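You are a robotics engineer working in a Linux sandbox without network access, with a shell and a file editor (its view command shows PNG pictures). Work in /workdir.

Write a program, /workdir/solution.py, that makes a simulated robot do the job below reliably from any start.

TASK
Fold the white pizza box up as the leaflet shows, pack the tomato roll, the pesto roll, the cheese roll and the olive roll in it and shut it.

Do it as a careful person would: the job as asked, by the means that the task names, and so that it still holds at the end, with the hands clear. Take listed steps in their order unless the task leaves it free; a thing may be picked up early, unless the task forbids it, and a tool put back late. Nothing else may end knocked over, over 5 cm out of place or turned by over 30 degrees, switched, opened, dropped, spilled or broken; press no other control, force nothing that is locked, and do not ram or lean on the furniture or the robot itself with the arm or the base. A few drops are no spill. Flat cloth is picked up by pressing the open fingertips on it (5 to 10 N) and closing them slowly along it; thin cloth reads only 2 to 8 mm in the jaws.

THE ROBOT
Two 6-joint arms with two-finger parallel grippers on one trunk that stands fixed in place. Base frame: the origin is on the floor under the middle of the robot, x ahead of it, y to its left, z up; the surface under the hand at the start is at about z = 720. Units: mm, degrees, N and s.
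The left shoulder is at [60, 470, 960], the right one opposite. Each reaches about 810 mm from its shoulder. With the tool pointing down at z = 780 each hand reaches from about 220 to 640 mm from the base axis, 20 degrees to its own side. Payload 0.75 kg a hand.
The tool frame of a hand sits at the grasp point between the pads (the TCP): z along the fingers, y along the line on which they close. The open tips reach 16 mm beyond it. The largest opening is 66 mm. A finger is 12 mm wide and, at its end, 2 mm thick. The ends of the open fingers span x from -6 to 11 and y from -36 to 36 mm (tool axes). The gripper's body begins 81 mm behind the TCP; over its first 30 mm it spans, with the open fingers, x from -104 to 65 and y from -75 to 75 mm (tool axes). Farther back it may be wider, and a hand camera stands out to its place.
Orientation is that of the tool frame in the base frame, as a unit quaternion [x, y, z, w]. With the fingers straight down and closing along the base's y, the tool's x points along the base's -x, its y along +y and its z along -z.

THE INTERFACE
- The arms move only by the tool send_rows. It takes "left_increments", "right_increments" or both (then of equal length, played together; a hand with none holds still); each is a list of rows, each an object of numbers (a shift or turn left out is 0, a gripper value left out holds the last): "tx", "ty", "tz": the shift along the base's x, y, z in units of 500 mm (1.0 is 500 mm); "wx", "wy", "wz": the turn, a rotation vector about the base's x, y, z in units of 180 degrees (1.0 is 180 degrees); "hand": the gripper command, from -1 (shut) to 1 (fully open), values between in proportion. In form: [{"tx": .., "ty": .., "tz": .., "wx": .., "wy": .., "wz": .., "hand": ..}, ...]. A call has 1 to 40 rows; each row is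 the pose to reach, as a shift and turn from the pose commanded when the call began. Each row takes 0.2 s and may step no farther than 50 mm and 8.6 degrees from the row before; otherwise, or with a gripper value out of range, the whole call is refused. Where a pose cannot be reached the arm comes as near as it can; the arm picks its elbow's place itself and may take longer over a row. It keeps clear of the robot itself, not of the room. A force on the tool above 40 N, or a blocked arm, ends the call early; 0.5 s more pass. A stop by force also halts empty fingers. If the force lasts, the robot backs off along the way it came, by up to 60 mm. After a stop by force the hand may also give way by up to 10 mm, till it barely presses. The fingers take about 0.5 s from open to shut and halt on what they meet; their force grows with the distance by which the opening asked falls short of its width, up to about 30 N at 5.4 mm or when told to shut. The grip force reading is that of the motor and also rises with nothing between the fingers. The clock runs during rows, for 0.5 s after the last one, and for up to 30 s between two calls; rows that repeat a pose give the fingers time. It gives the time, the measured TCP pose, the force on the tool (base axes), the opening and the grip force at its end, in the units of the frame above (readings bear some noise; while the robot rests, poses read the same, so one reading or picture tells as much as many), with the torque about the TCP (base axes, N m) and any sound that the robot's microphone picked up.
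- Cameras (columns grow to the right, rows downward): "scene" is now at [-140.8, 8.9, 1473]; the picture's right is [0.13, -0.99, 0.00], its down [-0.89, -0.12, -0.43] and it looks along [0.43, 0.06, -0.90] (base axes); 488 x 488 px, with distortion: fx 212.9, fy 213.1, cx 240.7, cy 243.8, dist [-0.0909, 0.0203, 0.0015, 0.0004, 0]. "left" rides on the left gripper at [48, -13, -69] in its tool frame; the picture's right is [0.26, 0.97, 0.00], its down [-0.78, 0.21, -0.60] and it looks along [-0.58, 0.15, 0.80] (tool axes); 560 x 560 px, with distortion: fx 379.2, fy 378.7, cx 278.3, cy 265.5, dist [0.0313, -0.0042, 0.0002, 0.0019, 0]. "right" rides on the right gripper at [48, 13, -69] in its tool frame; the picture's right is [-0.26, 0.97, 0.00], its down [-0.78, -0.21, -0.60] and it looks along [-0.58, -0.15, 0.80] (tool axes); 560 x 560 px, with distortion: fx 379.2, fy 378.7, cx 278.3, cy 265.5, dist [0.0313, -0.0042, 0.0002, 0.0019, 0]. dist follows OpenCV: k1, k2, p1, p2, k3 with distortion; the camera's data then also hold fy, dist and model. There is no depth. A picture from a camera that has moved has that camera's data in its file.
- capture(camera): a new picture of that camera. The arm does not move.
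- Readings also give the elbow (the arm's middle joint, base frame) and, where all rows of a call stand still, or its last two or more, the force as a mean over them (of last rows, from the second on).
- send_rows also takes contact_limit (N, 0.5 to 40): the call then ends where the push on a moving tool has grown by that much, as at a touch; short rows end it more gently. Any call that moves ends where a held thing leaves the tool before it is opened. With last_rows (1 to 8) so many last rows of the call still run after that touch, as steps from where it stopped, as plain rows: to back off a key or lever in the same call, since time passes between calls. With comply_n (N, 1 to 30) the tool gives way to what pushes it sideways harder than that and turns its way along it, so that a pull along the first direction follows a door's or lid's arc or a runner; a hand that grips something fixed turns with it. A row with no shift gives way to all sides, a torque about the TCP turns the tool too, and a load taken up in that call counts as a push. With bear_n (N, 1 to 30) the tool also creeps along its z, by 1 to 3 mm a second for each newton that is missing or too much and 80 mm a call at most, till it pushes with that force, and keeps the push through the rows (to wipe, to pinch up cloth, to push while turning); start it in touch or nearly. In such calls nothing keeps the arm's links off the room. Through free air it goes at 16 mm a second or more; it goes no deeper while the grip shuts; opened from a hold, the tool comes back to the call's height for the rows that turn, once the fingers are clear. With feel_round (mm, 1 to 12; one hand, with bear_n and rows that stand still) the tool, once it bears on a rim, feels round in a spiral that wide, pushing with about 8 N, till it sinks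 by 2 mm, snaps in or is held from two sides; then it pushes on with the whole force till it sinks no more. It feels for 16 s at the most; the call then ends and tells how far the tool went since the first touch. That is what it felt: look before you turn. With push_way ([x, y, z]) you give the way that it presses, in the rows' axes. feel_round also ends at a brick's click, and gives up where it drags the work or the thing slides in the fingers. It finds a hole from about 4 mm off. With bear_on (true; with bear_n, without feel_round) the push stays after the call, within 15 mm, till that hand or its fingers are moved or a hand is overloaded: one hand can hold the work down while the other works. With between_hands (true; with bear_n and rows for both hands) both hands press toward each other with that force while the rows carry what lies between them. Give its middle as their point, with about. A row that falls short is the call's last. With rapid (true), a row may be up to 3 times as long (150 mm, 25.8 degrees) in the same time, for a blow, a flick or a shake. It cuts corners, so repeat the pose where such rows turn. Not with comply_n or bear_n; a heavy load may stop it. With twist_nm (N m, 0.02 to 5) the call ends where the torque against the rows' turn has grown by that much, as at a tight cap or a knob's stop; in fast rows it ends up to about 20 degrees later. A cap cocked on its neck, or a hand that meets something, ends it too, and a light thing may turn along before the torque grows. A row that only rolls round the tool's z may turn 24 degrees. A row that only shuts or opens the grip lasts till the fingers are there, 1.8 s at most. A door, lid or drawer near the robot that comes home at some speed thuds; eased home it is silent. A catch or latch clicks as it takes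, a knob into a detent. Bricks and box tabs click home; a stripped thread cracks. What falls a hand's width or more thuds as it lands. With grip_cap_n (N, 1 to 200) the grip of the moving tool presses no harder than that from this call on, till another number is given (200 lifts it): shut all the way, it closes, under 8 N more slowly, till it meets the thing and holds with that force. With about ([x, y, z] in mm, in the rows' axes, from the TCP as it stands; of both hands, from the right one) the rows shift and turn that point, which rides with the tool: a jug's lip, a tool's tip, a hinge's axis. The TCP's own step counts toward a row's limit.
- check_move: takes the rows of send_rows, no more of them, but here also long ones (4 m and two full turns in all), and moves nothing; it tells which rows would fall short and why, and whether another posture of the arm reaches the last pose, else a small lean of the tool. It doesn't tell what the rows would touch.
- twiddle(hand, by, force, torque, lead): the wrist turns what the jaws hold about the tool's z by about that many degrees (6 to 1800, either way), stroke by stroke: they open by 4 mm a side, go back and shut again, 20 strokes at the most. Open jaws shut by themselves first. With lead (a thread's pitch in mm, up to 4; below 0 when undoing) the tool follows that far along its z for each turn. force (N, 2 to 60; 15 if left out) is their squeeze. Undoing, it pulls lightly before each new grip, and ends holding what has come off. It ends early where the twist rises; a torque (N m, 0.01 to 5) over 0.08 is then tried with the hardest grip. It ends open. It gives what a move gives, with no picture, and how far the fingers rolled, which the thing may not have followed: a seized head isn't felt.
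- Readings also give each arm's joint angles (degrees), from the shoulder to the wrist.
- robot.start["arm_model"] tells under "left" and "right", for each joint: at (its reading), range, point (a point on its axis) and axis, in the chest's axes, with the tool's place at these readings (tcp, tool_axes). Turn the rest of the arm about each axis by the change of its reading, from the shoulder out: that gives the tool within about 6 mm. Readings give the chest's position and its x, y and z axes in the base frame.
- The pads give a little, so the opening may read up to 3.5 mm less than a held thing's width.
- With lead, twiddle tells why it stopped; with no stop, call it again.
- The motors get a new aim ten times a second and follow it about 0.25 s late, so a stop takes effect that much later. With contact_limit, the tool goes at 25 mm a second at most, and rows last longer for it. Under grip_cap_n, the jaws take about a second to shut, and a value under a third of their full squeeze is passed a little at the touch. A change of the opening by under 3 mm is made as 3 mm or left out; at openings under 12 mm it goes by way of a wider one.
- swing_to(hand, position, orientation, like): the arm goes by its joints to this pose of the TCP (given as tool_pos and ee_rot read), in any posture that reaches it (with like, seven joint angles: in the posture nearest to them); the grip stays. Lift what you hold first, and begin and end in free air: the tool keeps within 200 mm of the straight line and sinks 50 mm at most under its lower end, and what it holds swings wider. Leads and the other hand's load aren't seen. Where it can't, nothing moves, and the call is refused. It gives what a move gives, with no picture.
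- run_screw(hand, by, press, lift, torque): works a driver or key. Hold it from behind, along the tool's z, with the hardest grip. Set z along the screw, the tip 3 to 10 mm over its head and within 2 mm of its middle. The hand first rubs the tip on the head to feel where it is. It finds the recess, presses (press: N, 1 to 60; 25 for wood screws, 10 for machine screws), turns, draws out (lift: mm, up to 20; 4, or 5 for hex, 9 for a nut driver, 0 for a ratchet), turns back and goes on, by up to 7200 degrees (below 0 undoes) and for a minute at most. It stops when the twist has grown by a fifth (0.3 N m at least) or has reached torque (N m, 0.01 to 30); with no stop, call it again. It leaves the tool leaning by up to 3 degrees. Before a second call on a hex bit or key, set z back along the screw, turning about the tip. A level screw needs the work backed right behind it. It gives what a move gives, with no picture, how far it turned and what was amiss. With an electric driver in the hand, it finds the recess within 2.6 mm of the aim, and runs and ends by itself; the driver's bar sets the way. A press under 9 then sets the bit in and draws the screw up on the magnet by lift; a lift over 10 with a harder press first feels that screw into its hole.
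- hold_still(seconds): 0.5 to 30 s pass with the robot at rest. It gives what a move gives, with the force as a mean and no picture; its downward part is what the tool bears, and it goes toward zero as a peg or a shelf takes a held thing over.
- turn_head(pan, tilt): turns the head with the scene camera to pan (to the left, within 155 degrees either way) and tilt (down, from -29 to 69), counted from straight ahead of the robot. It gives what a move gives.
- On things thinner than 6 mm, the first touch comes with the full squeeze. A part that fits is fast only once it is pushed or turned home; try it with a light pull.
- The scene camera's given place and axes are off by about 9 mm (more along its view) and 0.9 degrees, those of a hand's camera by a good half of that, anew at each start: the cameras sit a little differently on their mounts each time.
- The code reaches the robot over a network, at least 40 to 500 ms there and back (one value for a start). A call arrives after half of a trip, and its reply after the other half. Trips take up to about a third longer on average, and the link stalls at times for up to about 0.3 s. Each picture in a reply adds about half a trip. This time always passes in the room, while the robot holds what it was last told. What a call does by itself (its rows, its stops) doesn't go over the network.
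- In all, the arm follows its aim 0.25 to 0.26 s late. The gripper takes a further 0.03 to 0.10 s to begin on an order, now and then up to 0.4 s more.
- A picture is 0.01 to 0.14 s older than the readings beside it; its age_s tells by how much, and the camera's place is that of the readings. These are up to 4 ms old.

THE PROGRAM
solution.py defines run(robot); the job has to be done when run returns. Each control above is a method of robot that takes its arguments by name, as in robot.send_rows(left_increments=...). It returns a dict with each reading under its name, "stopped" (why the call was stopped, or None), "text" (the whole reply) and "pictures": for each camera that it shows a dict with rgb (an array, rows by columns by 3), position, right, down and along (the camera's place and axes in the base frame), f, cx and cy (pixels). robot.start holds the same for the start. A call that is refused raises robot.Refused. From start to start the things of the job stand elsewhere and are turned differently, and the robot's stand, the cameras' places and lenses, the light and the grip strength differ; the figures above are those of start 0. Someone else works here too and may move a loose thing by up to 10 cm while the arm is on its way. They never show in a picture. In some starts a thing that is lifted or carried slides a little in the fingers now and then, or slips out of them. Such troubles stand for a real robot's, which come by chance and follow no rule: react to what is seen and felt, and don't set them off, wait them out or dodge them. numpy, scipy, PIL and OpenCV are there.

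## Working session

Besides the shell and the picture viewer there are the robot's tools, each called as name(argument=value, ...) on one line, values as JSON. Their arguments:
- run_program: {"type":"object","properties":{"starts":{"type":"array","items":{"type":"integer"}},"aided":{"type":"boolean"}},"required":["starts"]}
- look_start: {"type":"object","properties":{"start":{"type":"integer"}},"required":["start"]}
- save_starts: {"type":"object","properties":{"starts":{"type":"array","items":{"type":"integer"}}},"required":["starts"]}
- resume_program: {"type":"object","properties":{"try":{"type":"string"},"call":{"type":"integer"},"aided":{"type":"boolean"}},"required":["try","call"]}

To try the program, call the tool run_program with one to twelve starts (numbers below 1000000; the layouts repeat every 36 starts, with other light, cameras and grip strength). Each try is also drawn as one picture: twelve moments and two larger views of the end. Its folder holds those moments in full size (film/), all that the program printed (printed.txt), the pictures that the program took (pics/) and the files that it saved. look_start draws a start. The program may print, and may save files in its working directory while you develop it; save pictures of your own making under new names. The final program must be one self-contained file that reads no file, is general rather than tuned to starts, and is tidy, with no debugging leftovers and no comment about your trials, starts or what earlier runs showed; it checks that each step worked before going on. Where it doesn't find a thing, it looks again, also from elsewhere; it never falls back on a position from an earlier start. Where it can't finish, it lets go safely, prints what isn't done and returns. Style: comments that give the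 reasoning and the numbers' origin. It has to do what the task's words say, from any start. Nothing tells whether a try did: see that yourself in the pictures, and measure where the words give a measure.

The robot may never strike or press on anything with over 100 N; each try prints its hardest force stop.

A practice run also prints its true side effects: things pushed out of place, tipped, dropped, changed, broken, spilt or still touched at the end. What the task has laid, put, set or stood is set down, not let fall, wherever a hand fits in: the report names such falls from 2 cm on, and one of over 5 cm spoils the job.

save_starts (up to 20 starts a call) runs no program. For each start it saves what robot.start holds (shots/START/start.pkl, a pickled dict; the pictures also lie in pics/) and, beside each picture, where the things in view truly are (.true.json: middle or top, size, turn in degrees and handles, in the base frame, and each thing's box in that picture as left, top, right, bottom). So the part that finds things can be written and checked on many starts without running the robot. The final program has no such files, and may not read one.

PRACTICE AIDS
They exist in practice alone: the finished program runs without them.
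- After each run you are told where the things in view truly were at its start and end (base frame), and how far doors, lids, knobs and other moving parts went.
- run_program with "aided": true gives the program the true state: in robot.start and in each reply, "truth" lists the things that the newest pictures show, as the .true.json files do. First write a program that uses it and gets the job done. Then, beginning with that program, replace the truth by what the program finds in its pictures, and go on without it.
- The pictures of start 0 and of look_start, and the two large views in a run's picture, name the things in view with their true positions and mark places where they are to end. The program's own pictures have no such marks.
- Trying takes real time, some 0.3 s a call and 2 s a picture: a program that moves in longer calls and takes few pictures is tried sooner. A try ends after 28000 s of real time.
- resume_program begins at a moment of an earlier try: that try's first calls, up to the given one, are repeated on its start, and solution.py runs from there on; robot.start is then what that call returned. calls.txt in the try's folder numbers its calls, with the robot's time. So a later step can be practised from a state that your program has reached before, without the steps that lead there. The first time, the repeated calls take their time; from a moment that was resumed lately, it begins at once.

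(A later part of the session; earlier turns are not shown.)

run_program(starts=[78,80,83,85,87,88,92,93], aided=true)

```text
start 78: the program ran to its end; ended at 1149 s after 592 calls; force stops 5, the hardest at 44 N; side effects: none; picture: runs/104_start78/film.png
truly, at the start (base frame, mm): white pizza box middle [422.0, 221.0, 721.0], turned 16.0 degrees; tomato roll middle [261.0, -94.0, 742.0], turned 93.0 degrees; white pizza box inside top [422.0, 222.0, 723.0], turned 16.0 degrees; pesto roll middle [265.0, -184.0, 742.0], turned 173.0 degrees; cheese roll middle [357.0, -90.0, 742.0], turned -107.0 degrees; olive roll middle [361.0, -180.0, 742.0], turned -27.0 degrees; white pizza box left front ear middle [337.0, 70.0, 721.0], turned to -0.0 degrees (shut 90.0, open 0.0); white pizza box left side middle [303.0, 185.0, 721.0], turned to 0.0 degrees (shut 90.0, open 0.0); white pizza box front wall middle [456.0, 106.0, 721.0], turned to -0.0 degrees (shut 90.0, open 0.0); white pizza box wall top middle [464.0, 78.0, 721.0], turned to -0.0 degrees (shut 90.0, open 0.0); white pizza box inner wall middle [472.0, 51.0, 721.0], turned to -0.0 degrees (shut 90.0, open 0.0); serving board middle [311.0, -137.0, 726.0], turned 93.0 degrees; white pizza box left back ear middle [269.0, 300.0, 721.0], turned to 0.0 degrees (shut 90.0, open 0.0); teal gym shorts middle [659.0, -274.0, 754.0], its own corners (two of the hem, then the upper outer ends) [[613.0, -264.0, 721.0], [622.0, -393.0, 721.0], [726.0, -393.0, 725.0], [752.0, -244.0, 722.0]], the middle of its top edge [679.0, -350.0, 721.0], 18% lying open; white pizza box right front ear middle [576.0, 141.0, 721.0], turned to -0.0 degrees (shut 90.0, open 0.0); white pizza box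 back wall middle [388.0, 336.0, 721.0], turned to -0.0 degrees (shut 90.0, open 0.0)
truly, at the end (base frame, mm): white pizza box middle [419.0, 102.0, 721.0], turned 0.0 degrees; white pizza box back wall middle [418.0, 197.0, 747.0], turned to 87.6 degrees (shut 90.0, open 0.0); serving board middle [329.0, -136.0, 726.0], turned 93.0 degrees; white pizza box lid middle [418.0, 109.0, 769.0], turned to 94.5 degrees (shut 90.0, open 0.0)
truly, parts that move: white pizza box left front ear turns from 90 (shut) to 0 (open) degrees: -0 at the start, -8.8 to 155.4 on the way, 89.6 at the end; white pizza box left side turns from 90 (shut) to 0 (open) degrees: 0 at the start, 0 to 140.2 on the way, 89.6 at the end; white pizza box front wall turns from 90 (shut) to 0 (open) degrees: -0 at the start, -0.4 to 91.2 on the way, 89.4 at the end; white pizza box wall top turns from 90 (shut) to 0 (open) degrees: -0 at the start, -0.1 to 96.3 on the way, 88.3 at the end; white pizza box inner wall turns from 90 (shut) to 0 (open) degrees: -0 at the start, -0 to 109.2 on the way, 90.9 at the end; white pizza box left back ear turns from 90 (shut) to 0 (open) degrees: 0 at the start, -9 to 154.9 on the way, 89.5 at the end; white pizza box right front ear turns from 90 (shut) to 0 (open) degrees: -0 at the start, -27.8 to 150 on the way, 89.6 at the end; white pizza box back wall turns from 90 (shut) to 0 (open) degrees: -0 at the start, -0.6 to 90.5 on the way, 87.6 at the end
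; bend(F22 max155) 201lookl [ 4 -2 -2] NFE88/88; bend(F22 max155) 212lookl [ 3 -1 -1] NBE88/87; bend(F24 max150) 231lookl [ 4 -1 -1] FFE88/89; bend(F23 max155) 243lookl [ 3  0 -1] FBE88/88;
== turn_in_ears ck245 t497 [402.0, 250.0] y3 FS87 FFE88 FBE88 NS83 NFE88 NBE87
 nip(F34 max28) 261lookl [ 4 -1 -2] IW7/9; nip(F35 max40) 277lookl [12 -4 -2] IW13/17; carry_by_side(F29) 287lookl [ 0 -2 -1]; 302cal [-1.5 -0.5  0.2  2.4  2.5  4.3] [390.1  76.9  -0.1];
== start_inner_wall ck302 t590 [391.0, 80.0] y1 IW17 FS86 FFE88 NS83 NFE88 NBE87
  ! 323 ['roll_front', 'trace'] stopped in row 5 (right hand): the held thing left the tool; []
  ! 324 ['roll_front', 'trace'] stopped in row 3 (right hand): the held thing left the tool; []
 roll_front(F28)  ! 339 ['lock_front', 'seat_front']  ['heard: click, click']
 seat_front(F29) 355lookl [ 0 -2 -1];
== lock_front ck355 t687 [390.0, 80.0] y1 FW89 WT90 IW90 FS90 FFE90 FBE88 NS89 NFE90 NBE87
  ! 368 ['fold', 'nip'] stopped in row 2 (left hand): the force on the tool passed i []
 nip(F34 max35) 371lookl [-1 -1 -2] LF13/nan; 378lookl [ 1 -3 -1]; lift_lid(F27 max0) 388lookl [-1 -2 -1] BW35/34 L-1/nan LF21/nan;
== raise_back ck388 t757 [423.0, 42.0] y1 FW90 WT90 IW91 BW34 FS90 FFE90 FBE90 NS89 NFE90 NBE90
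 391lookl [ 0 -2 -2]; bend(F24 max151) 403lookl [ 0  3 -1] FWG87/nan BW35/nan; 406lookl [ 0 -3 -2]; bend(F24 max152) 417lookl [-3 -2 -1] NWG90/nan BW35/34; 420lookl [-1 -4 -1]; 422lookl [-1  1 -1] LF-1/-2 BW35/nan; bend(F24 max129) 433lookl [-4  2 -1] LF79/nan;
== fold_lid_flaps ck437 t883 [421.0, 17.0] y1 BW33 L-1 LF76 FWG88 NWG87
 439lookr [-3 -4 -1]; 442board [ 375. -254.    2.] [371.0, -252.0]; move_roll(F28) 458lookr [-3 -2 -1]; 461board [ 376. -253.    3.] [371.0, -252.0]; move_roll(F25) 477lookr [-3 -3 -1]; 480board [ 374. -255.    2.] [371.0, -252.0]; move_roll(F27) 496lookr [-3 -2 -1]; 499board [ 360. -254.    2.] [371.0, -252.0]; move_roll(F25) 515lookr [-3 -3 -1];
== pack ck516 t1001 [421.0, 17.0] y1 FW89 WT88 IW91 LF76 FS90 FFE90 NS89 NFE90 NBE90
 519lookl [-2 -4 -1] BW32/33 L1/nan LF77/nan; close_lid(F20) 562lookl [ 2 -2 -1] L95/93 BW87/nan LF90/87;
== shut ck562 t1099 [420.0, 14.0] y1 FW89 WT88 IW91 L93 LF87 FFE90 NS90 NWG88 NFE90 NBE89
 drag_box(F27) 573lookl [ 1 -3 -1]; 576board [ 361. -256.    1.] [371.0, -252.0]; drag_board(F28) 590board [ 320. -139.    1.] [329.0, -136.0];
== put_board_back ck590 t1144 [419.0, 102.0] y0 FW89 WT88 IW91 BW88 LF85 NS90 NWG88 NFE90 NBE90
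END [419.0, 102.0] y0 BW88 L94 FBE90 NBE90

start 80: the program ran to its end; ended at 1292 s after 610 calls; force stops 3, the hardest at 40 N; side effects: none; picture: runs/104_start80/film.png
truly, at the start (base frame, mm): white pizza box middle [421.0, 351.0, 721.0], turned -11.0 degrees; tomato roll middle [512.0, -45.0, 742.0], turned -7.0 degrees; white pizza box inside top [422.0, 353.0, 723.0], turned -11.0 degrees; pesto roll middle [422.0, -33.0, 742.0], turned 73.0 degrees; cheese roll middle [499.0, -140.0, 742.0], turned 153.0 degrees; olive roll middle [410.0, -128.0, 742.0], turned -127.0 degrees; white pizza box front wall middle [398.0, 234.0, 721.0], turned to -0.0 degrees (shut 90.0, open 0.0); white pizza box left side middle [299.0, 375.0, 721.0], turned to 0.0 degrees (shut 90.0, open 0.0); white pizza box wall top middle [393.0, 205.0, 721.0], turned to -0.0 degrees (shut 90.0, open 0.0); white pizza box left front ear middle [276.0, 258.0, 721.0], turned to -0.0 degrees (shut 90.0, open 0.0); white pizza box inner wall middle [387.0, 178.0, 721.0], turned to -0.0 degrees (shut 90.0, open 0.0); white pizza box right side middle [544.0, 327.0, 721.0], turned to 0.0 degrees (shut 90.0, open 0.0); white pizza box back wall middle [445.0, 469.0, 721.0], turned to -0.0 degrees (shut 90.0, open 0.0); white pizza box right front ear middle [520.0, 209.0, 721.0], turned to -0.0 degrees (shut 90.0, open 0.0); white pizza box left back ear middle [322.0, 492.0, 721.0], turned to 0.0 degrees (shut 90.0, open 0.0); white pizza box right back ear middle [567.0, 444.0, 721.0], turned to 0.0 degrees (shut 90.0, open 0.0)
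truly, at the end (base frame, mm): white pizza box middle [422.0, 172.0, 721.0], turned -1.0 degrees; white pizza box back wall middle [424.0, 267.0, 747.0], turned to 87.6 degrees (shut 90.0, open 0.0); white pizza box lid middle [422.0, 179.0, 769.0], turned to 94.5 degrees (shut 90.0, open 0.0); white pizza box left lid wing middle [327.0, 178.0, 749.0], turned to 88.0 degrees (shut 90.0, open 0.0); white pizza box left side middle [323.0, 174.0, 747.0], turned to 89.6 degrees (shut 90.0, open 0.0); white pizza box right lid wing middle [517.0, 175.0, 749.0], turned to 88.0 degrees (shut 90.0, open 0.0); white pizza box right side middle [521.0, 170.0, 747.0], turned to 89.8 degrees (shut 90.0, open 0.0)
truly, parts that move: white pizza box front wall turns from 90 (shut) to 0 (open) degrees: -0 at the start, -1.8 to 92.2 on the way, 89.4 at the end; white pizza box left side turns from 90 (shut) to 0 (open) degrees: 0 at the start, 0 to 141 on the way, 89.6 at the end; white pizza box wall top turns from 90 (shut) to 0 (open) degrees: -0 at the start, -0.1 to 97.9 on the way, 89.9 at the end; white pizza box left front ear turns from 90 (shut) to 0 (open) degrees: -0 at the start, -10.3 to 155 on the way, 89.6 at the end; white pizza box inner wall turns from 90 (shut) to 0 (open) degrees: -0 at the start, -0 to 109.2 on the way, 89.3 at the end; white pizza box right side turns from 90 (shut) to 0 (open) degrees: 0 at the start, 0 to 150.5 on the way, 89.8 at the end; white pizza box back wall turns from 90 (shut) to 0 (open) degrees: -0 at the start, -0.6 to 90.5 on the way, 87.6 at the end; white pizza box right front ear turns from 90 (shut) to 0 (open) degrees: -0 at the start, -35.2 to 153.4 on the way, 89.6 at the end
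 carry_by_side(F27) 192lookl [-3 -4  1]; bend(F32 max155) 209lookl [-6 -2  1] NFE88/88; bend(F19 max155) 220lookl [-4 -2  0] NBE89/88; bend(F30 max153) 239lookl [-5 -5  1] FFE88/88; bend(F23 max154) 251lookl [-3 -3  1] FBE89/88;
== turn_in_ears ck253 t551 [409.0, 254.0] y0 FS89 FFE88 FBE88 NS84 NFE88 NBE88
  ! 264 ['fold', 'nip'] stopped in row 17 (left hand): the force on the tool passed  []
 nip(F37 max4) 269lookl [-6 -5  1] IW3/4; carry_by_side(F24) 279lookl [-5 -4  0]; nip(F36 max34) 295lookl [-6 -5  1] IW12/14; carry_by_side(F30) 305lookl [-4 -4  1]; 320cal [ 0.4 -0.4  0.3 -0.8  0.2 -0.3] [391.1  82.9  -0.4];
== start_inner_wall ck320 t673 [394.0, 84.0] y-1 IW14 FFE88 NS84 NFE88
  ! 342 ['lock_front', 'roll_front'] stopped in row 3 (right hand): the held thing left the tool; []
 roll_front(F34)  ! 354 ['lock_front', 'seat_front']  ['heard: click, click']
 seat_front(F32) 373lookl [-3 -3  1];
== lock_front ck373 t780 [391.0, 83.0] y-2 FW89 WT90 IW89 FS90 FFE90 FBE88 NS89 NFE90 NBE88
 nip(F36 max33) 389lookl [-1 -3  1] LF12/nan; 396lookl [-3 -3  1]; lift_lid(F30 max0) 406lookl [-2 -3  1] BW35/34 L-2/nan LF12/nan;
== raise_back ck406 t857 [425.0, 39.0] y-1 FW90 WT90 IW90 BW34 FS90 FFE90 FBE90 NS89 NFE90 NBE90
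 409lookl [-3 -4  1]; bend(F25 max149) 422lookl [ 0 -1  1] FWG88/nan BW34/nan; 425lookl [-3 -1  1]; bend(F28 max152) 436lookl [-2 -1  1] NWG90/nan BW32/31; 439lookl [-4 -5  1]; 441lookl [-1  0  1] LF0/-0 BW32/nan; bend(F27 max130) 452lookl [-4  0  1] LF79/nan;
== fold_lid_flaps ck456 t994 [423.0, 15.0] y-1 L-2 LF76 FWG88 NWG87
 458lookr [-4 -1  1]; 461board [ 399. -276.   -7.] [398.0, -283.0]; move_roll(F29) 477lookr [-4 -1  1]; 480board [ 397. -278.   -6.] [398.0, -283.0]; move_roll(F28) 496lookr [-4 -1  1]; 499board [ 398. -277.   -6.] [398.0, -283.0]; move_roll(F29) 515lookr [-4 -1  1]; 518board [ 399. -276.   -7.] [398.0, -283.0]; move_roll(F26) 534lookr [-4 -1  1];
== pack ck535 t1130 [423.0, 15.0] y-1 FW89 WT89 IW90 BW30 LF76 FS90 FFE90 NS89 NFE90 NBE90
 537lookl [-3 -3  1] BW29/30 L-2/-2 LF78/nan; close_lid(F21) 580lookl [ 0 -2  1] L93/92 BW88/nan LF90/87;
== shut ck580 t1233 [423.0, 14.0] y-1 FW89 WT90 IW89 L92 LF87 FFE90 NS90 NWG88 NFE90 NBE89
 drag_box(F25) 591lookl [-4 -3  1]; 594board [ 397. -278.   -7.] [398.0, -283.0]; drag_board(F35) 608board [469. -70.  -7.] [468.0, -78.0];
== put_board_back ck608 t1286 [422.0, 172.0] y-1 FW89 WT90 IW89 BW88 L94 LF85 FFE90 NFE90 NBE90
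END [422.0, 172.0] y-1 BW88 L94 FS90 FWG88 FBE90 NS90 NWG88 NBE90

start 83: the program ran to its end; ended at 1234 s after 579 calls; force stops 0; side effects: none; picture: runs/104_start83/film.png
truly, at the start (base frame, mm): white pizza box middle [351.0, 229.0, 721.0], turned -4.0 degrees; tomato roll middle [358.0, -115.0, 742.0], turned 111.0 degrees; white pizza box inside top [351.0, 230.0, 723.0], turned -4.0 degrees; pesto roll middle [390.0, -199.0, 742.0], turned -169.0 degrees; cheese roll middle [448.0, -81.0, 742.0], turned -89.0 degrees; olive roll middle [480.0, -165.0, 742.0], turned -9.0 degrees; white pizza box front wall middle [343.0, 109.0, 721.0], turned to -0.0 degrees (shut 90.0, open 0.0); serving board middle [419.0, -140.0, 726.0], turned 111.0 degrees; white pizza box wall top middle [341.0, 80.0, 721.0], turned to -0.0 degrees (shut 90.0, open 0.0); white pizza box right front ear middle [467.0, 101.0, 721.0], turned to -0.0 degrees (shut 90.0, open 0.0); white pizza box right side middle [475.0, 221.0, 721.0], turned to 0.0 degrees (shut 90.0, open 0.0); white pizza box inner wall middle [340.0, 52.0, 721.0], turned to -0.0 degrees (shut 90.0, open 0.0); white pizza box left front ear middle [219.0, 117.0, 721.0], turned to -0.0 degrees (shut 90.0, open 0.0); white pizza box left side middle [226.0, 237.0, 721.0], turned to 0.0 degrees (shut 90.0, open 0.0); white pizza box back wall middle [359.0, 348.0, 721.0], turned to -0.0 degrees (shut 90.0, open 0.0); white pizza box right back ear middle [483.0, 340.0, 721.0], turned to 0.0 degrees (shut 90.0, open 0.0)
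truly, at the end (base frame, mm): white pizza box left back ear middle [347.0, 217.0, 747.0], turned to 89.5 degrees (shut 90.0, open 0.0); white pizza box back wall middle [417.0, 222.0, 747.0], turned to 87.6 degrees (shut 90.0, open 0.0); white pizza box lid middle [417.0, 133.0, 769.0], turned to 94.5 degrees (shut 90.0, open 0.0); white pizza box left lid wing middle [322.0, 131.0, 749.0], turned to 88.0 degrees (shut 90.0, open 0.0); white pizza box left side middle [318.0, 126.0, 747.0], turned to 90.0 degrees (shut 90.0, open 0.0)
truly, parts that move: white pizza box front wall turns from 90 (shut) to 0 (open) degrees: -0 at the start, -1.2 to 91 on the way, 89.4 at the end; white pizza box wall top turns from 90 (shut) to 0 (open) degrees: -0 at the start, -1 to 97.3 on the way, 88.7 at the end; white pizza box right front ear turns from 90 (shut) to 0 (open) degrees: -0 at the start, -31.1 to 152.6 on the way, 89.6 at the end; white pizza box right side turns from 90 (shut) to 0 (open) degrees: 0 at the start, 0 to 149 on the way, 89.8 at the end; white pizza box inner wall turns from 90 (shut) to 0 (open) degrees: -0 at the start, -0 to 109.2 on the way, 90.5 at the end; white pizza box left front ear turns from 90 (shut) to 0 (open) degrees: -0 at the start, -43.4 to 154.9 on the way, 89.6 at the end; white pizza box left side turns from 90 (shut) to 0 (open) degrees: 0 at the start, 0 to 151.9 on the way, 90 at the end; white pizza box back wall turns from 90 (shut) to 0 (open) degrees: -0 at the start, -1 to 90.5 on the way, 87.6 at the end
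-2/-21 NBE-21/-21;
== raise_sides ck159 t340 [429.0, 222.0] y-1 FS86 FBE-15 NS90 NFE-21 NBE-21
 carry_by_side(F25) 169lookl [3 5 0]; bend(F21 max155) 186lookl [5 4 0] NFE88/88; bend(F20 max155) 198lookl [4 4 0] NBE89/88; bend(F16 max153) 217lookl [4 6 0] FFE87/87; bend(F19 max157) 229lookl [ 4  7 -1] FBE88/87;
== turn_in_ears ck231 t516 [407.0, 245.0] y1 FS89 FFE87 FBE87 NS87 NFE88 NBE88
 nip(F33 max5) 247lookl [4 5 0] IW4/5; nip(F32 max34) 263lookl [4 5 0] IW11/13; carry_by_side(F28) 273lookl [4 5 0]; 288cal [ 0.2 -0.6  0.7  0.6 -2.   1.1] [389.5  72.1  -0.5];
== start_inner_wall ck288 t619 [387.0, 70.0] y0 IW13 FS86 FFE87 FBE87 NS87 NFE88 NBE88
  ! 309 ['roll_front', 'trace'] stopped in row 7 (right hand): the held thing left the tool; []
  ! 311 ['lock_front', 'roll_front'] stopped in row 2 (right hand): the held thing left the tool; []
 roll_front(F31)  ! 323 ['lock_front', 'seat_front']  ['heard: click, click']
 seat_front(F32) 341lookl [3 4 0];
== lock_front ck341 t724 [387.0, 69.0] y0 FW89 WT89 IW90 FS90 FFE90 FBE87 NS90 NFE90 NBE88
 nip(F30 max34) 357lookl [0 4 0] LF13/nan; 364lookl [2 3 0]; lift_lid(F18 max0) 374lookl [ 2  4 -1] BW33/33 L3/nan LF13/nan;
== raise_back ck374 t799 [420.0, 37.0] y1 FW90 WT89 IW91 BW33 FS90 FFE90 FBE89 NS90 NFE90 NBE89
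 377lookl [3 3 0]; bend(F23 max151) 389lookl [2 8 0] FWG87/nan BW33/nan; 392lookl [2 4 0]; bend(F24 max152) 403lookl [-1  4  0] NWG90/nan BW34/34; 406lookl [3 2 0]; 408lookl [1 6 0] LF-0/1 BW33/nan; bend(F24 max129) 419lookl [-1  4  0] LF76/nan;
== fold_lid_flaps ck423 t937 [416.0, 12.0] y0 BW33 L3 LF76 FWG88 NWG88
 425lookr [1 2 0]; 428board [ 400. -287.   18.] [387.0, -291.0]; move_roll(F26) 444lookr [2 2 0]; 447board [ 398. -286.   19.] [387.0, -291.0]; move_roll(F24) 463lookr [2 2 0]; 466board [ 399. -288.   19.] [387.0, -291.0]; move_roll(F27) 482lookr [2 3 0]; 485board [ 388. -290.   19.] [387.0, -291.0]; move_roll(F23) 501lookr [1 2 0];
== pack ck502 t1071 [416.0, 12.0] y0 FW89 WT88 IW91 BW33 LF76 FS90 FFE90 NS90 NFE90 NBE89
 504lookl [2 7 0] BW34/nan L2/3 LF79/76; close_lid(F20) 547lookl [4 4 0] L96/92 BW86/nan LF49/88;
== shut ck547 t1174 [416.0, 10.0] y0 FW89 WT89 IW90 L92 LF88 FFE90 NS90 NWG88 NFE90 NBE90
 drag_box(F24) 560lookl [ 3  2 -1]; 563board [ 386. -292.   19.] [387.0, -291.0]; drag_board(F33) 577board [ 441. -129.   21.] [443.0, -129.0];
== put_board_back ck577 t1229 [417.0, 126.0] y0 FW89 WT89 IW90 L94 LF85 FFE90 NS90 NWG88 NFE90
END [417.0, 126.0] y0 BW88 L94 FBE90 NS90 NWG88 NBE90

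start 85: the program ran to its end; ended at 1166 s after 600 calls; force stops 3, the hardest at 46 N; side effects: none; picture: runs/104_start85/film.png
truly, at the start (base frame, mm): white pizza box middle [471.0, 300.0, 721.0], turned -10.0 degrees; tomato roll middle [304.0, -18.0, 742.0], turned 88.0 degrees; white pizza box inside top [471.0, 302.0, 723.0], turned -10.0 degrees; pesto roll middle [302.0, -108.0, 742.0], turned 168.0 degrees; cheese roll middle [400.0, -21.0, 742.0], turned -112.0 degrees; olive roll middle [398.0, -110.0, 742.0], turned -32.0 degrees; serving board middle [351.0, -64.0, 726.0], turned 88.0 degrees; white pizza box left side middle [348.0, 322.0, 721.0], turned to 0.0 degrees (shut 90.0, open 0.0); white pizza box front wall middle [450.0, 182.0, 721.0], turned to -0.0 degrees (shut 90.0, open 0.0); white pizza box back wall middle [492.0, 418.0, 721.0], turned to -0.0 degrees (shut 90.0, open 0.0); white pizza box left front ear middle [327.0, 204.0, 721.0], turned to -0.0 degrees (shut 90.0, open 0.0); white pizza box left back ear middle [369.0, 440.0, 721.0], turned to 0.0 degrees (shut 90.0, open 0.0); white pizza box wall top middle [445.0, 154.0, 721.0], turned to -0.0 degrees (shut 90.0, open 0.0); white pizza box right side middle [594.0, 278.0, 721.0], turned to 0.0 degrees (shut 90.0, open 0.0); white pizza box inner wall middle [440.0, 126.0, 721.0], turned to -0.0 degrees (shut 90.0, open 0.0); white pizza box right front ear middle [572.0, 160.0, 721.0], turned to -0.0 degrees (shut 90.0, open 0.0)
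truly, at the end (base frame, mm): white pizza box middle [420.0, 173.0, 721.0], turned 0.0 degrees; white pizza box back wall middle [420.0, 268.0, 747.0], turned to 87.6 degrees (shut 90.0, open 0.0); white pizza box lid middle [420.0, 180.0, 769.0], turned to 94.5 degrees (shut 90.0, open 0.0); white pizza box left lid wing middle [325.0, 177.0, 749.0], turned to 88.0 degrees (shut 90.0, open 0.0); white pizza box left side middle [321.0, 172.0, 747.0], turned to 89.6 degrees (shut 90.0, open 0.0); white pizza box right lid wing middle [516.0, 177.0, 749.0], turned to 88.0 degrees (shut 90.0, open 0.0); white pizza box right side middle [520.0, 173.0, 747.0], turned to 89.7 degrees (shut 90.0, open 0.0)
truly, parts that move: white pizza box left side turns from 90 (shut) to 0 (open) degrees: 0 at the start, 0 to 140.6 on the way, 89.6 at the end; white pizza box front wall turns from 90 (shut) to 0 (open) degrees: -0 at the start, -2.4 to 91.2 on the way, 89.4 at the end; white pizza box back wall turns from 90 (shut) to 0 (open) degrees: -0 at the start, -1.8 to 90.5 on the way, 87.6 at the end; white pizza box left front ear turns from 90 (shut) to 0 (open) degrees: -0 at the start, -9.6 to 154.8 on the way, 89.6 at the end; white pizza box left back ear turns from 90 (shut) to 0 (open) degrees: 0 at the start, -9.9 to 158.2 on the way, 89.5 at the end; white pizza box wall top turns from 90 (shut) to 0 (open) degrees: -0 at the start, -0.1 to 97.4 on the way, 87.9 at the end; white pizza box right side turns from 90 (shut) to 0 (open) degrees: 0 at the start, 0 to 149.3 on the way, 89.7 at the end; white pizza box inner wall turns from 90 (shut) to 0 (open) degrees: -0 at the start, -0 to 109.5 on the way, 91.3 at the end
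; bend(F20 max155) 187lookl [-6  4  0] NFE87/88; bend(F20 max158) 198lookl [-4  6  0] NBE89/89; bend(F18 max146) 217lookl [-4  5  0] FFE86/86; bend(F22 max156) 229lookl [-5  7  1] FBE89/88;
== turn_in_ears ck231 t483 [408.0, 247.0] y1 FS88 FFE86 FBE88 NS83 NFE88 NBE89
 nip(F35 max28) 247lookl [-5  5  1] IW7/9; nip(F34 max41) 263lookl [-5  5  0] IW15/18; carry_by_side(F29) 273lookl [-3  5  0]; 288cal [-0.  -0.4 -0.1  1.5 -0.4 -3.4] [389.4  76.1  -0.4];
== start_inner_wall ck288 t576 [393.0, 72.0] y-1 IW18 FS86 FFE86 FBE88 NS83 NFE88 NBE89
  ! 310 ['lock_front', 'roll_front'] stopped in row 3 (right hand): the held thing left the tool; []
 roll_front(F31)  ! 318 ['lock_front', 'seat_front']  ['heard: click, click']
 seat_front(F37) 340lookl [-3  4  0];
== lock_front ck340 t671 [392.0, 74.0] y0 FW89 WT90 IW90 FS90 FFE90 FBE88 NS89 NFE90 NBE89
 nip(F28 max8) 356lookl [-4  5  0] LF7/nan;  ! 369 ['fold', 'nip'] stopped in row 2 (left hand): the force on the tool passed i []
 nip(F34 max43) 372lookl [-5  5  0] LF17/nan; 379lookl [-4  5  0]; lift_lid(F26 max0) 389lookl [-3  5  0] BW36/35 L-2/nan LF18/nan;
== raise_back ck389 t766 [422.0, 36.0] y0 FW90 WT90 IW91 BW35 FS90 FFE90 FBE90 NS89 NFE90 NBE90
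 392lookl [-3  4  0]; bend(F24 max150) 405lookl [-2  7  0] FWG87/nan BW36/nan; 408lookl [-3  6  0]; bend(F22 max152) 419lookl [-6  4  1] NWG90/nan BW35/35; 422lookl [-3  3  1]; 424lookl [-3  9  0] LF-1/-1 BW34/nan; bend(F22 max129) 435lookl [-6  8  0] LF78/nan;
== fold_lid_flaps ck439 t893 [420.0, 11.0] y0 BW33 L-1 LF76 FWG88 NWG88
 441lookr [-4  3  0]; 444board [ 368. -259.   -2.] [360.0, -262.0]; move_roll(F25) 460lookr [-4  3  0]; 463board [ 366. -258.   -1.] [360.0, -262.0]; move_roll(F25) 479lookr [-4  5  0]; 482board [ 367. -257.   -1.] [360.0, -262.0]; move_roll(F25) 498lookr [-4  4  0]; 501board [ 356. -256.   -1.] [360.0, -262.0]; move_roll(F23) 517lookr [-5  4  0];
== pack ck518 t1011 [414.0, 13.0] y-1 FW89 WT88 IW91 LF76 FS90 FFE90 NS89 NFE90 NBE90
 525lookl [-3  3  1]; 527lookl [-5  4  0] BW34/nan L-2/nan LF78/nan; close_lid(F19) 570lookl [-4  4  0] L92/94 BW87/nan LF90/86;
== shut ck570 t1114 [421.0, 7.0] y0 FW89 WT88 IW91 L94 LF86 FFE90 NS90 NWG88 NFE90 NBE89
 drag_box(F26) 581lookl [-4  5  0]; 584board [ 354. -258.   -2.] [360.0, -262.0]; drag_board(F33) 598board [373. -58.  -1.] [380.0, -63.0];
== put_board_back ck598 t1162 [420.0, 173.0] y0 FW89 WT88 IW91 BW88 LF85 FFE90 NS90 NFE90 NBE90
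END [420.0, 173.0] y0 BW88 L94 FS90 FWG88 FBE90 NS90 NWG88 NBE90

start 87: the program ran to its end; ended at 1184 s after 579 calls; force stops 4, the hardest at 45 N; side effects: none; picture: runs/104_start87/film.png
truly, at the start (base frame, mm): white pizza box middle [415.0, 217.0, 721.0], turned -30.0 degrees; tomato roll middle [360.0, -187.0, 742.0], turned -176.0 degrees; white pizza box inside top [415.0, 218.0, 723.0], turned -30.0 degrees; pesto roll middle [450.0, -180.0, 742.0], turned -96.0 degrees; cheese roll middle [353.0, -91.0, 742.0], turned -16.0 degrees; olive roll middle [443.0, -85.0, 742.0], turned 64.0 degrees; white pizza box front wall middle [354.0, 113.0, 721.0], turned to -0.0 degrees (shut 90.0, open 0.0); white pizza box wall top middle [340.0, 88.0, 721.0], turned to -0.0 degrees (shut 90.0, open 0.0); white pizza box left side middle [307.0, 279.0, 721.0], turned to 0.0 degrees (shut 90.0, open 0.0); white pizza box inner wall middle [325.0, 64.0, 721.0], turned to -0.0 degrees (shut 90.0, open 0.0); white pizza box left front ear middle [247.0, 176.0, 721.0], turned to -0.0 degrees (shut 90.0, open 0.0); white pizza box right side middle [522.0, 154.0, 721.0], turned to 0.0 degrees (shut 90.0, open 0.0); white pizza box right front ear middle [462.0, 50.0, 721.0], turned to -0.0 degrees (shut 90.0, open 0.0); white pizza box back wall middle [475.0, 320.0, 721.0], turned to -0.0 degrees (shut 90.0, open 0.0); serving board middle [402.0, -136.0, 726.0], turned -176.0 degrees; white pizza box left back ear middle [367.0, 382.0, 721.0], turned to 0.0 degrees (shut 90.0, open 0.0)
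truly, at the end (base frame, mm): white pizza box middle [419.0, 115.0, 721.0], turned -1.0 degrees; white pizza box back wall middle [420.0, 210.0, 747.0], turned to 87.6 degrees (shut 90.0, open 0.0); white pizza box lid middle [419.0, 122.0, 769.0], turned to 94.5 degrees (shut 90.0, open 0.0); white pizza box left lid wing middle [323.0, 121.0, 749.0], turned to 88.0 degrees (shut 90.0, open 0.0); white pizza box left side middle [319.0, 116.0, 747.0], turned to 89.6 degrees (shut 90.0, open 0.0)
truly, parts that move: white pizza box front wall turns from 90 (shut) to 0 (open) degrees: -0 at the start, -3 to 91.1 on the way, 89.4 at the end; white pizza box wall top turns from 90 (shut) to 0 (open) degrees: -0 at the start, -0.1 to 97.4 on the way, 86.9 at the end; white pizza box left side turns from 90 (shut) to 0 (open) degrees: 0 at the start, 0 to 140.6 on the way, 89.6 at the end; white pizza box inner wall turns from 90 (shut) to 0 (open) degrees: -0 at the start, -0 to 109.4 on the way, 92.3 at the end; white pizza box left front ear turns from 90 (shut) to 0 (open) degrees: -0 at the start, -9.7 to 153.1 on the way, 89.6 at the end; white pizza box right side turns from 90 (shut) to 0 (open) degrees: 0 at the start, 0 to 149.6 on the way, 89.8 at the end; white pizza box right front ear turns from 90 (shut) to 0 (open) degrees: -0 at the start, -33.8 to 147.3 on the way, 89.6 at the end; white pizza box back wall turns from 90 (shut) to 0 (open) degrees: -0 at the start, -0.8 to 90.5 on the way, 87.6 at the end
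-1
 carry_by_side(F25) 169lookl [1 2 0]; bend(F27 max153) 186lookl [0 2 0] NFE88/88; bend(F26 max157) 197lookl [0 3 0] NBE89/88; bend(F18 max147) 216lookl [-1  3  0] FFE87/87; bend(F21 max155) 228lookl [-1  4  0] FBE88/87;
== turn_in_ears ck230 t499 [408.0, 252.0] y1 FS89 FFE87 FBE87 NS83 NFE88 NBE88
 nip(F35 max26) 248lookl [2 2 0] IW7/8; nip(F32 max38) 264lookl [0 3 1] IW13/16; carry_by_side(F28) 274lookl [1 2 0]; 289cal [ 0.1 -0.7  0.5  1.3 -1.6  4.9] [393.3  76.3  -0.2];
== start_inner_wall ck289 t603 [392.0, 73.0] y0 IW16 FS86 FFE87 FBE87 NS83 NFE88 NBE88
  ! 311 ['lock_front', 'roll_front'] stopped in row 3 (right hand): the held thing left the tool; []
  ! 312 ['lock_front', 'roll_front'] stopped in row 1 (right hand): the force on the tool passed  []
 roll_front(F33)  ! 324 ['lock_front', 'seat_front']  ['heard: click, click']
 seat_front(F32) 342lookl [1 4 0];
== lock_front ck342 t702 [390.0, 72.0] y0 FW89 WT88 IW91 FS90 FFE90 FBE87 NS89 NFE90 NBE88
  ! 355 ['fold', 'nip'] stopped in row 2 (left hand): the force on the tool passed i []
 nip(F34 max35) 358lookl [0 3 1] LF14/nan; 365lookl [1 3 0]; lift_lid(F33 max0) 375lookl [1 3 0] BW35/34 L-2/nan LF15/nan;
== raise_back ck375 t774 [422.0, 36.0] y0 FW90 WT88 IW92 BW34 FS90 FFE90 FBE90 NS89 NFE90 NBE90
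 378lookl [1 2 0]; bend(F26 max150) 390lookl [0 6 0] FWG86/nan BW34/nan; 393lookl [2 5 1]; bend(F30 max152) 405lookl [1 7 0] NWG88/nan BW34/nan; 408lookl [1 2 0]; 410lookl [1 5 0] LF-2/-1 BW34/nan; bend(F29 max129) 421lookl [-3  6  0] LF79/nan;
== fold_lid_flaps ck425 t912 [421.0, 10.0] y0 L-1 LF76 FWG86 NWG88
 427lookr [0 3 0]; 430board [ 401. -264.    5.] [398.0, -273.0]; move_roll(F33) 446lookr [0 4 0]; 449board [ 402. -266.    5.] [398.0, -273.0]; move_roll(F29) 465lookr [0 4 0]; 468board [ 400. -265.    5.] [398.0, -273.0]; move_roll(F30) 484lookr [1 3 1]; 487board [ 401. -264.    5.] [398.0, -273.0]; move_roll(F28) 503lookr [1 4 0];
== pack ck504 t1035 [419.0, 10.0] y-1 FW89 WT87 IW92 BW32 LF76 FS90 FFE90 NS89 NFE90 NBE90
 506lookl [0 3 1] BW32/32 L-1/-1 LF78/nan; close_lid(F20) 549lookl [4 4 0] L93/92 BW88/nan LF90/87;
== shut ck549 t1132 [419.0, 7.0] y-1 FW89 WT87 IW92 L92 LF87 FFE90 NS90 NWG88 NFE90 NBE90
 drag_box(F25) 560lookl [0 2 0]; 563board [ 402. -263.    5.] [398.0, -273.0]; drag_board(F36) 577board [ 409. -135.    3.] [405.0, -132.0];
== put_board_back ck577 t1179 [419.0, 115.0] y-1 FW89 WT87 IW92 L94 LF85 FFE90 NS90 NWG88 NFE90
END [419.0, 115.0] y-1 BW88 L94 FBE90 NS90 NWG88 NBE90

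start 88: the program ran to its end; ended at 1320 s after 660 calls; force stops 4, the hardest at 47 N; side effects: roll cheese broken; picture: runs/104_start88/film.png
truly, at the start (base frame, mm): white pizza box middle [413.0, 190.0, 721.0], turned 13.0 degrees; tomato roll middle [386.0, -220.0, 742.0], turned 136.0 degrees; white pizza box inside top [412.0, 192.0, 723.0], turned 13.0 degrees; pesto roll middle [450.0, -283.0, 742.0], turned -144.0 degrees; cheese roll middle [453.0, -152.0, 742.0], turned -64.0 degrees; olive roll middle [517.0, -215.0, 742.0], turned 16.0 degrees; serving board middle [452.0, -218.0, 726.0], turned 136.0 degrees; white pizza box left front ear middle [319.0, 45.0, 721.0], turned to -0.0 degrees (shut 90.0, open 0.0); white pizza box left side middle [291.0, 162.0, 721.0], turned to 0.0 degrees (shut 90.0, open 0.0); white pizza box front wall middle [440.0, 74.0, 721.0], turned to -0.0 degrees (shut 90.0, open 0.0); white pizza box wall top middle [447.0, 46.0, 721.0], turned to -0.0 degrees (shut 90.0, open 0.0); white pizza box inner wall middle [453.0, 18.0, 721.0], turned to -0.0 degrees (shut 90.0, open 0.0); white pizza box left back ear middle [264.0, 278.0, 721.0], turned to 0.0 degrees (shut 90.0, open 0.0); white pizza box back wall middle [385.0, 307.0, 721.0], turned to -0.0 degrees (shut 90.0, open 0.0); white pizza box right front ear middle [561.0, 102.0, 721.0], turned to -0.0 degrees (shut 90.0, open 0.0); white pizza box right side middle [534.0, 219.0, 721.0], turned to 0.0 degrees (shut 90.0, open 0.0)
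truly, at the end (base frame, mm): white pizza box middle [418.0, 59.0, 721.0], turned 0.0 degrees; serving board middle [464.0, -209.0, 726.0], turned 136.0 degrees; white pizza box back wall middle [419.0, 154.0, 747.0], turned to 87.6 degrees (shut 90.0, open 0.0)
truly, parts that move: white pizza box left front ear turns from 90 (shut) to 0 (open) degrees: -0 at the start, -36.7 to 154.2 on the way, 89.6 at the end; white pizza box left side turns from 90 (shut) to 0 (open) degrees: 0 at the start, 0 to 150.2 on the way, 89.9 at the end; white pizza box front wall turns from 90 (shut) to 0 (open) degrees: -0 at the start, -2.2 to 91.2 on the way, 89.4 at the end; white pizza box wall top turns from 90 (shut) to 0 (open) degrees: -0 at the start, -0.2 to 97.5 on the way, 87.3 at the end; white pizza box inner wall turns from 90 (shut) to 0 (open) degrees: -0 at the start, -0.2 to 110.2 on the way, 91.9 at the end; white pizza box left back ear turns from 90 (shut) to 0 (open) degrees: 0 at the start, -37.2 to 155.5 on the way, 89.5 at the end; white pizza box back wall turns from 90 (shut) to 0 (open) degrees: -0 at the start, -0.6 to 90.5 on the way, 87.6 at the end; white pizza box right front ear turns from 90 (shut) to 0 (open) degrees: -0 at the start, -27.8 to 152.4 on the way, 89.6 at the end
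lookl [2 6 0] NBE89/88; bend(F20 max152) 258lookl [2 7 0] FFE87/87; bend(F19 max156) 270lookl [ 0  8 -1] FBE89/88;
== turn_in_ears ck272 t558 [409.0, 243.0] y0 FS88 FFE87 FBE88 NS86 NFE88 NBE88
 nip(F31 max2) 288lookl [ 2  6 -1] IW-1/0; nip(F30 max27) 304lookl [ 1  6 -1] IW6/9; carry_by_side(F19) 314lookl [0 8 0]; nip(F30 max36) 330lookl [1 6 0] IW12/15; carry_by_side(F25) 340lookl [2 5 0]; 355cal [ 0.4 -0.2  0.3  0.1 -2.1  1.7] [391.2  74.1   0.1];
== start_inner_wall ck355 t700 [390.0, 71.0] y0 IW15 FS86 FFE87 NS86 NFE88
  ! 376 ['roll_front', 'trace'] stopped in row 14 (right hand): the held thing left the tool []
  ! 378 ['lock_front', 'roll_front'] stopped in row 3 (right hand): the held thing left the tool; []
 roll_front(F37)  ! 390 ['lock_front', 'seat_front']  ['heard: click, click']
 seat_front(F31) 408lookl [1 5 0];
== lock_front ck408 t804 [389.0, 70.0] y0 FW89 WT89 IW90 FS89 FFE90 FBE88 NS90 NFE90 NBE88
 nip(F26 max6) 424lookl [-2  6  0] LF-2/nan;  ! 437 ['fold', 'nip'] stopped in row 2 (left hand): the force on the tool passed i []
 nip(F33 max34) 440lookl [-3  7 -1] LF11/nan; 447lookl [-1  3  0]; lift_lid(F30 max0) 457lookl [1 6 0] BW35/34 L-1/nan LF14/nan;
== raise_back ck457 t905 [420.0, 38.0] y0 FW90 WT88 IW92 BW34 FS89 FFE90 FBE90 NS90 NFE90 NBE90
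 460lookl [1 4 0]; bend(F24 max150) 472lookl [2 8 0] FWG87/nan BW35/nan; 475lookl [ 2  6 -1]; bend(F28 max151) 486lookl [-3  5 -1] NWG90/nan BW35/36; 489lookl [0 5 0]; 491lookl [1 7 0] LF-3/-2 BW35/nan; bend(F21 max129) 502lookl [-4  8  0] LF79/76;
== fold_lid_flaps ck506 t1038 [418.0, 13.0] y0 BW34 L-1 LF76 FWG88 NWG88
 508lookr [1 3 0]; 511board [ 401. -294.  -44.] [386.0, -304.0]; move_roll(F31) 527lookr [1 2 0]; 530board [ 399. -296.  -43.] [386.0, -304.0]; move_roll(F28) 546lookr [1 3 0]; 549board [ 400. -295.  -43.] [386.0, -304.0]; move_roll(F30) 565lookr [1 3 0]; 568board [ 392. -306.  -44.] [386.0, -304.0]; move_roll(F28) 584lookr [1 2 0];
== pack ck585 t1170 [418.0, 13.0] y0 FW89 WT87 IW92 BW34 LF76 FS89 FFE90 NS90 NFE90 NBE90
 587lookl [2 8 0] BW35/nan L-2/-1 LF79/76; close_lid(F19) 630lookl [0 5 0] L92/92 BW89/nan LF90/88;
== shut ck630 t1269 [419.0, 10.0] y0 FW89 WT87 IW92 L92 LF88 FFE90 NS90 NWG88 NFE90 NBE90
 drag_box(F25) 641lookl [ 1  6 -1]; 644board [ 393. -305.  -44.] [386.0, -304.0]; drag_board(F37) 658board [ 469. -209.  -45.] [464.0, -209.0];
== put_board_back ck658 t1316 [418.0, 59.0] y0 FW89 WT87 IW92 L94 LF85 FFE90 NS90 NWG88 NFE90
END [418.0, 59.0] y0 BW88 FBE90 NBE90

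start 92: the program ran to its end; ended at 1289 s after 642 calls; force stops 5, the hardest at 41 N; side effects: none; picture: runs/104_start92/film.png
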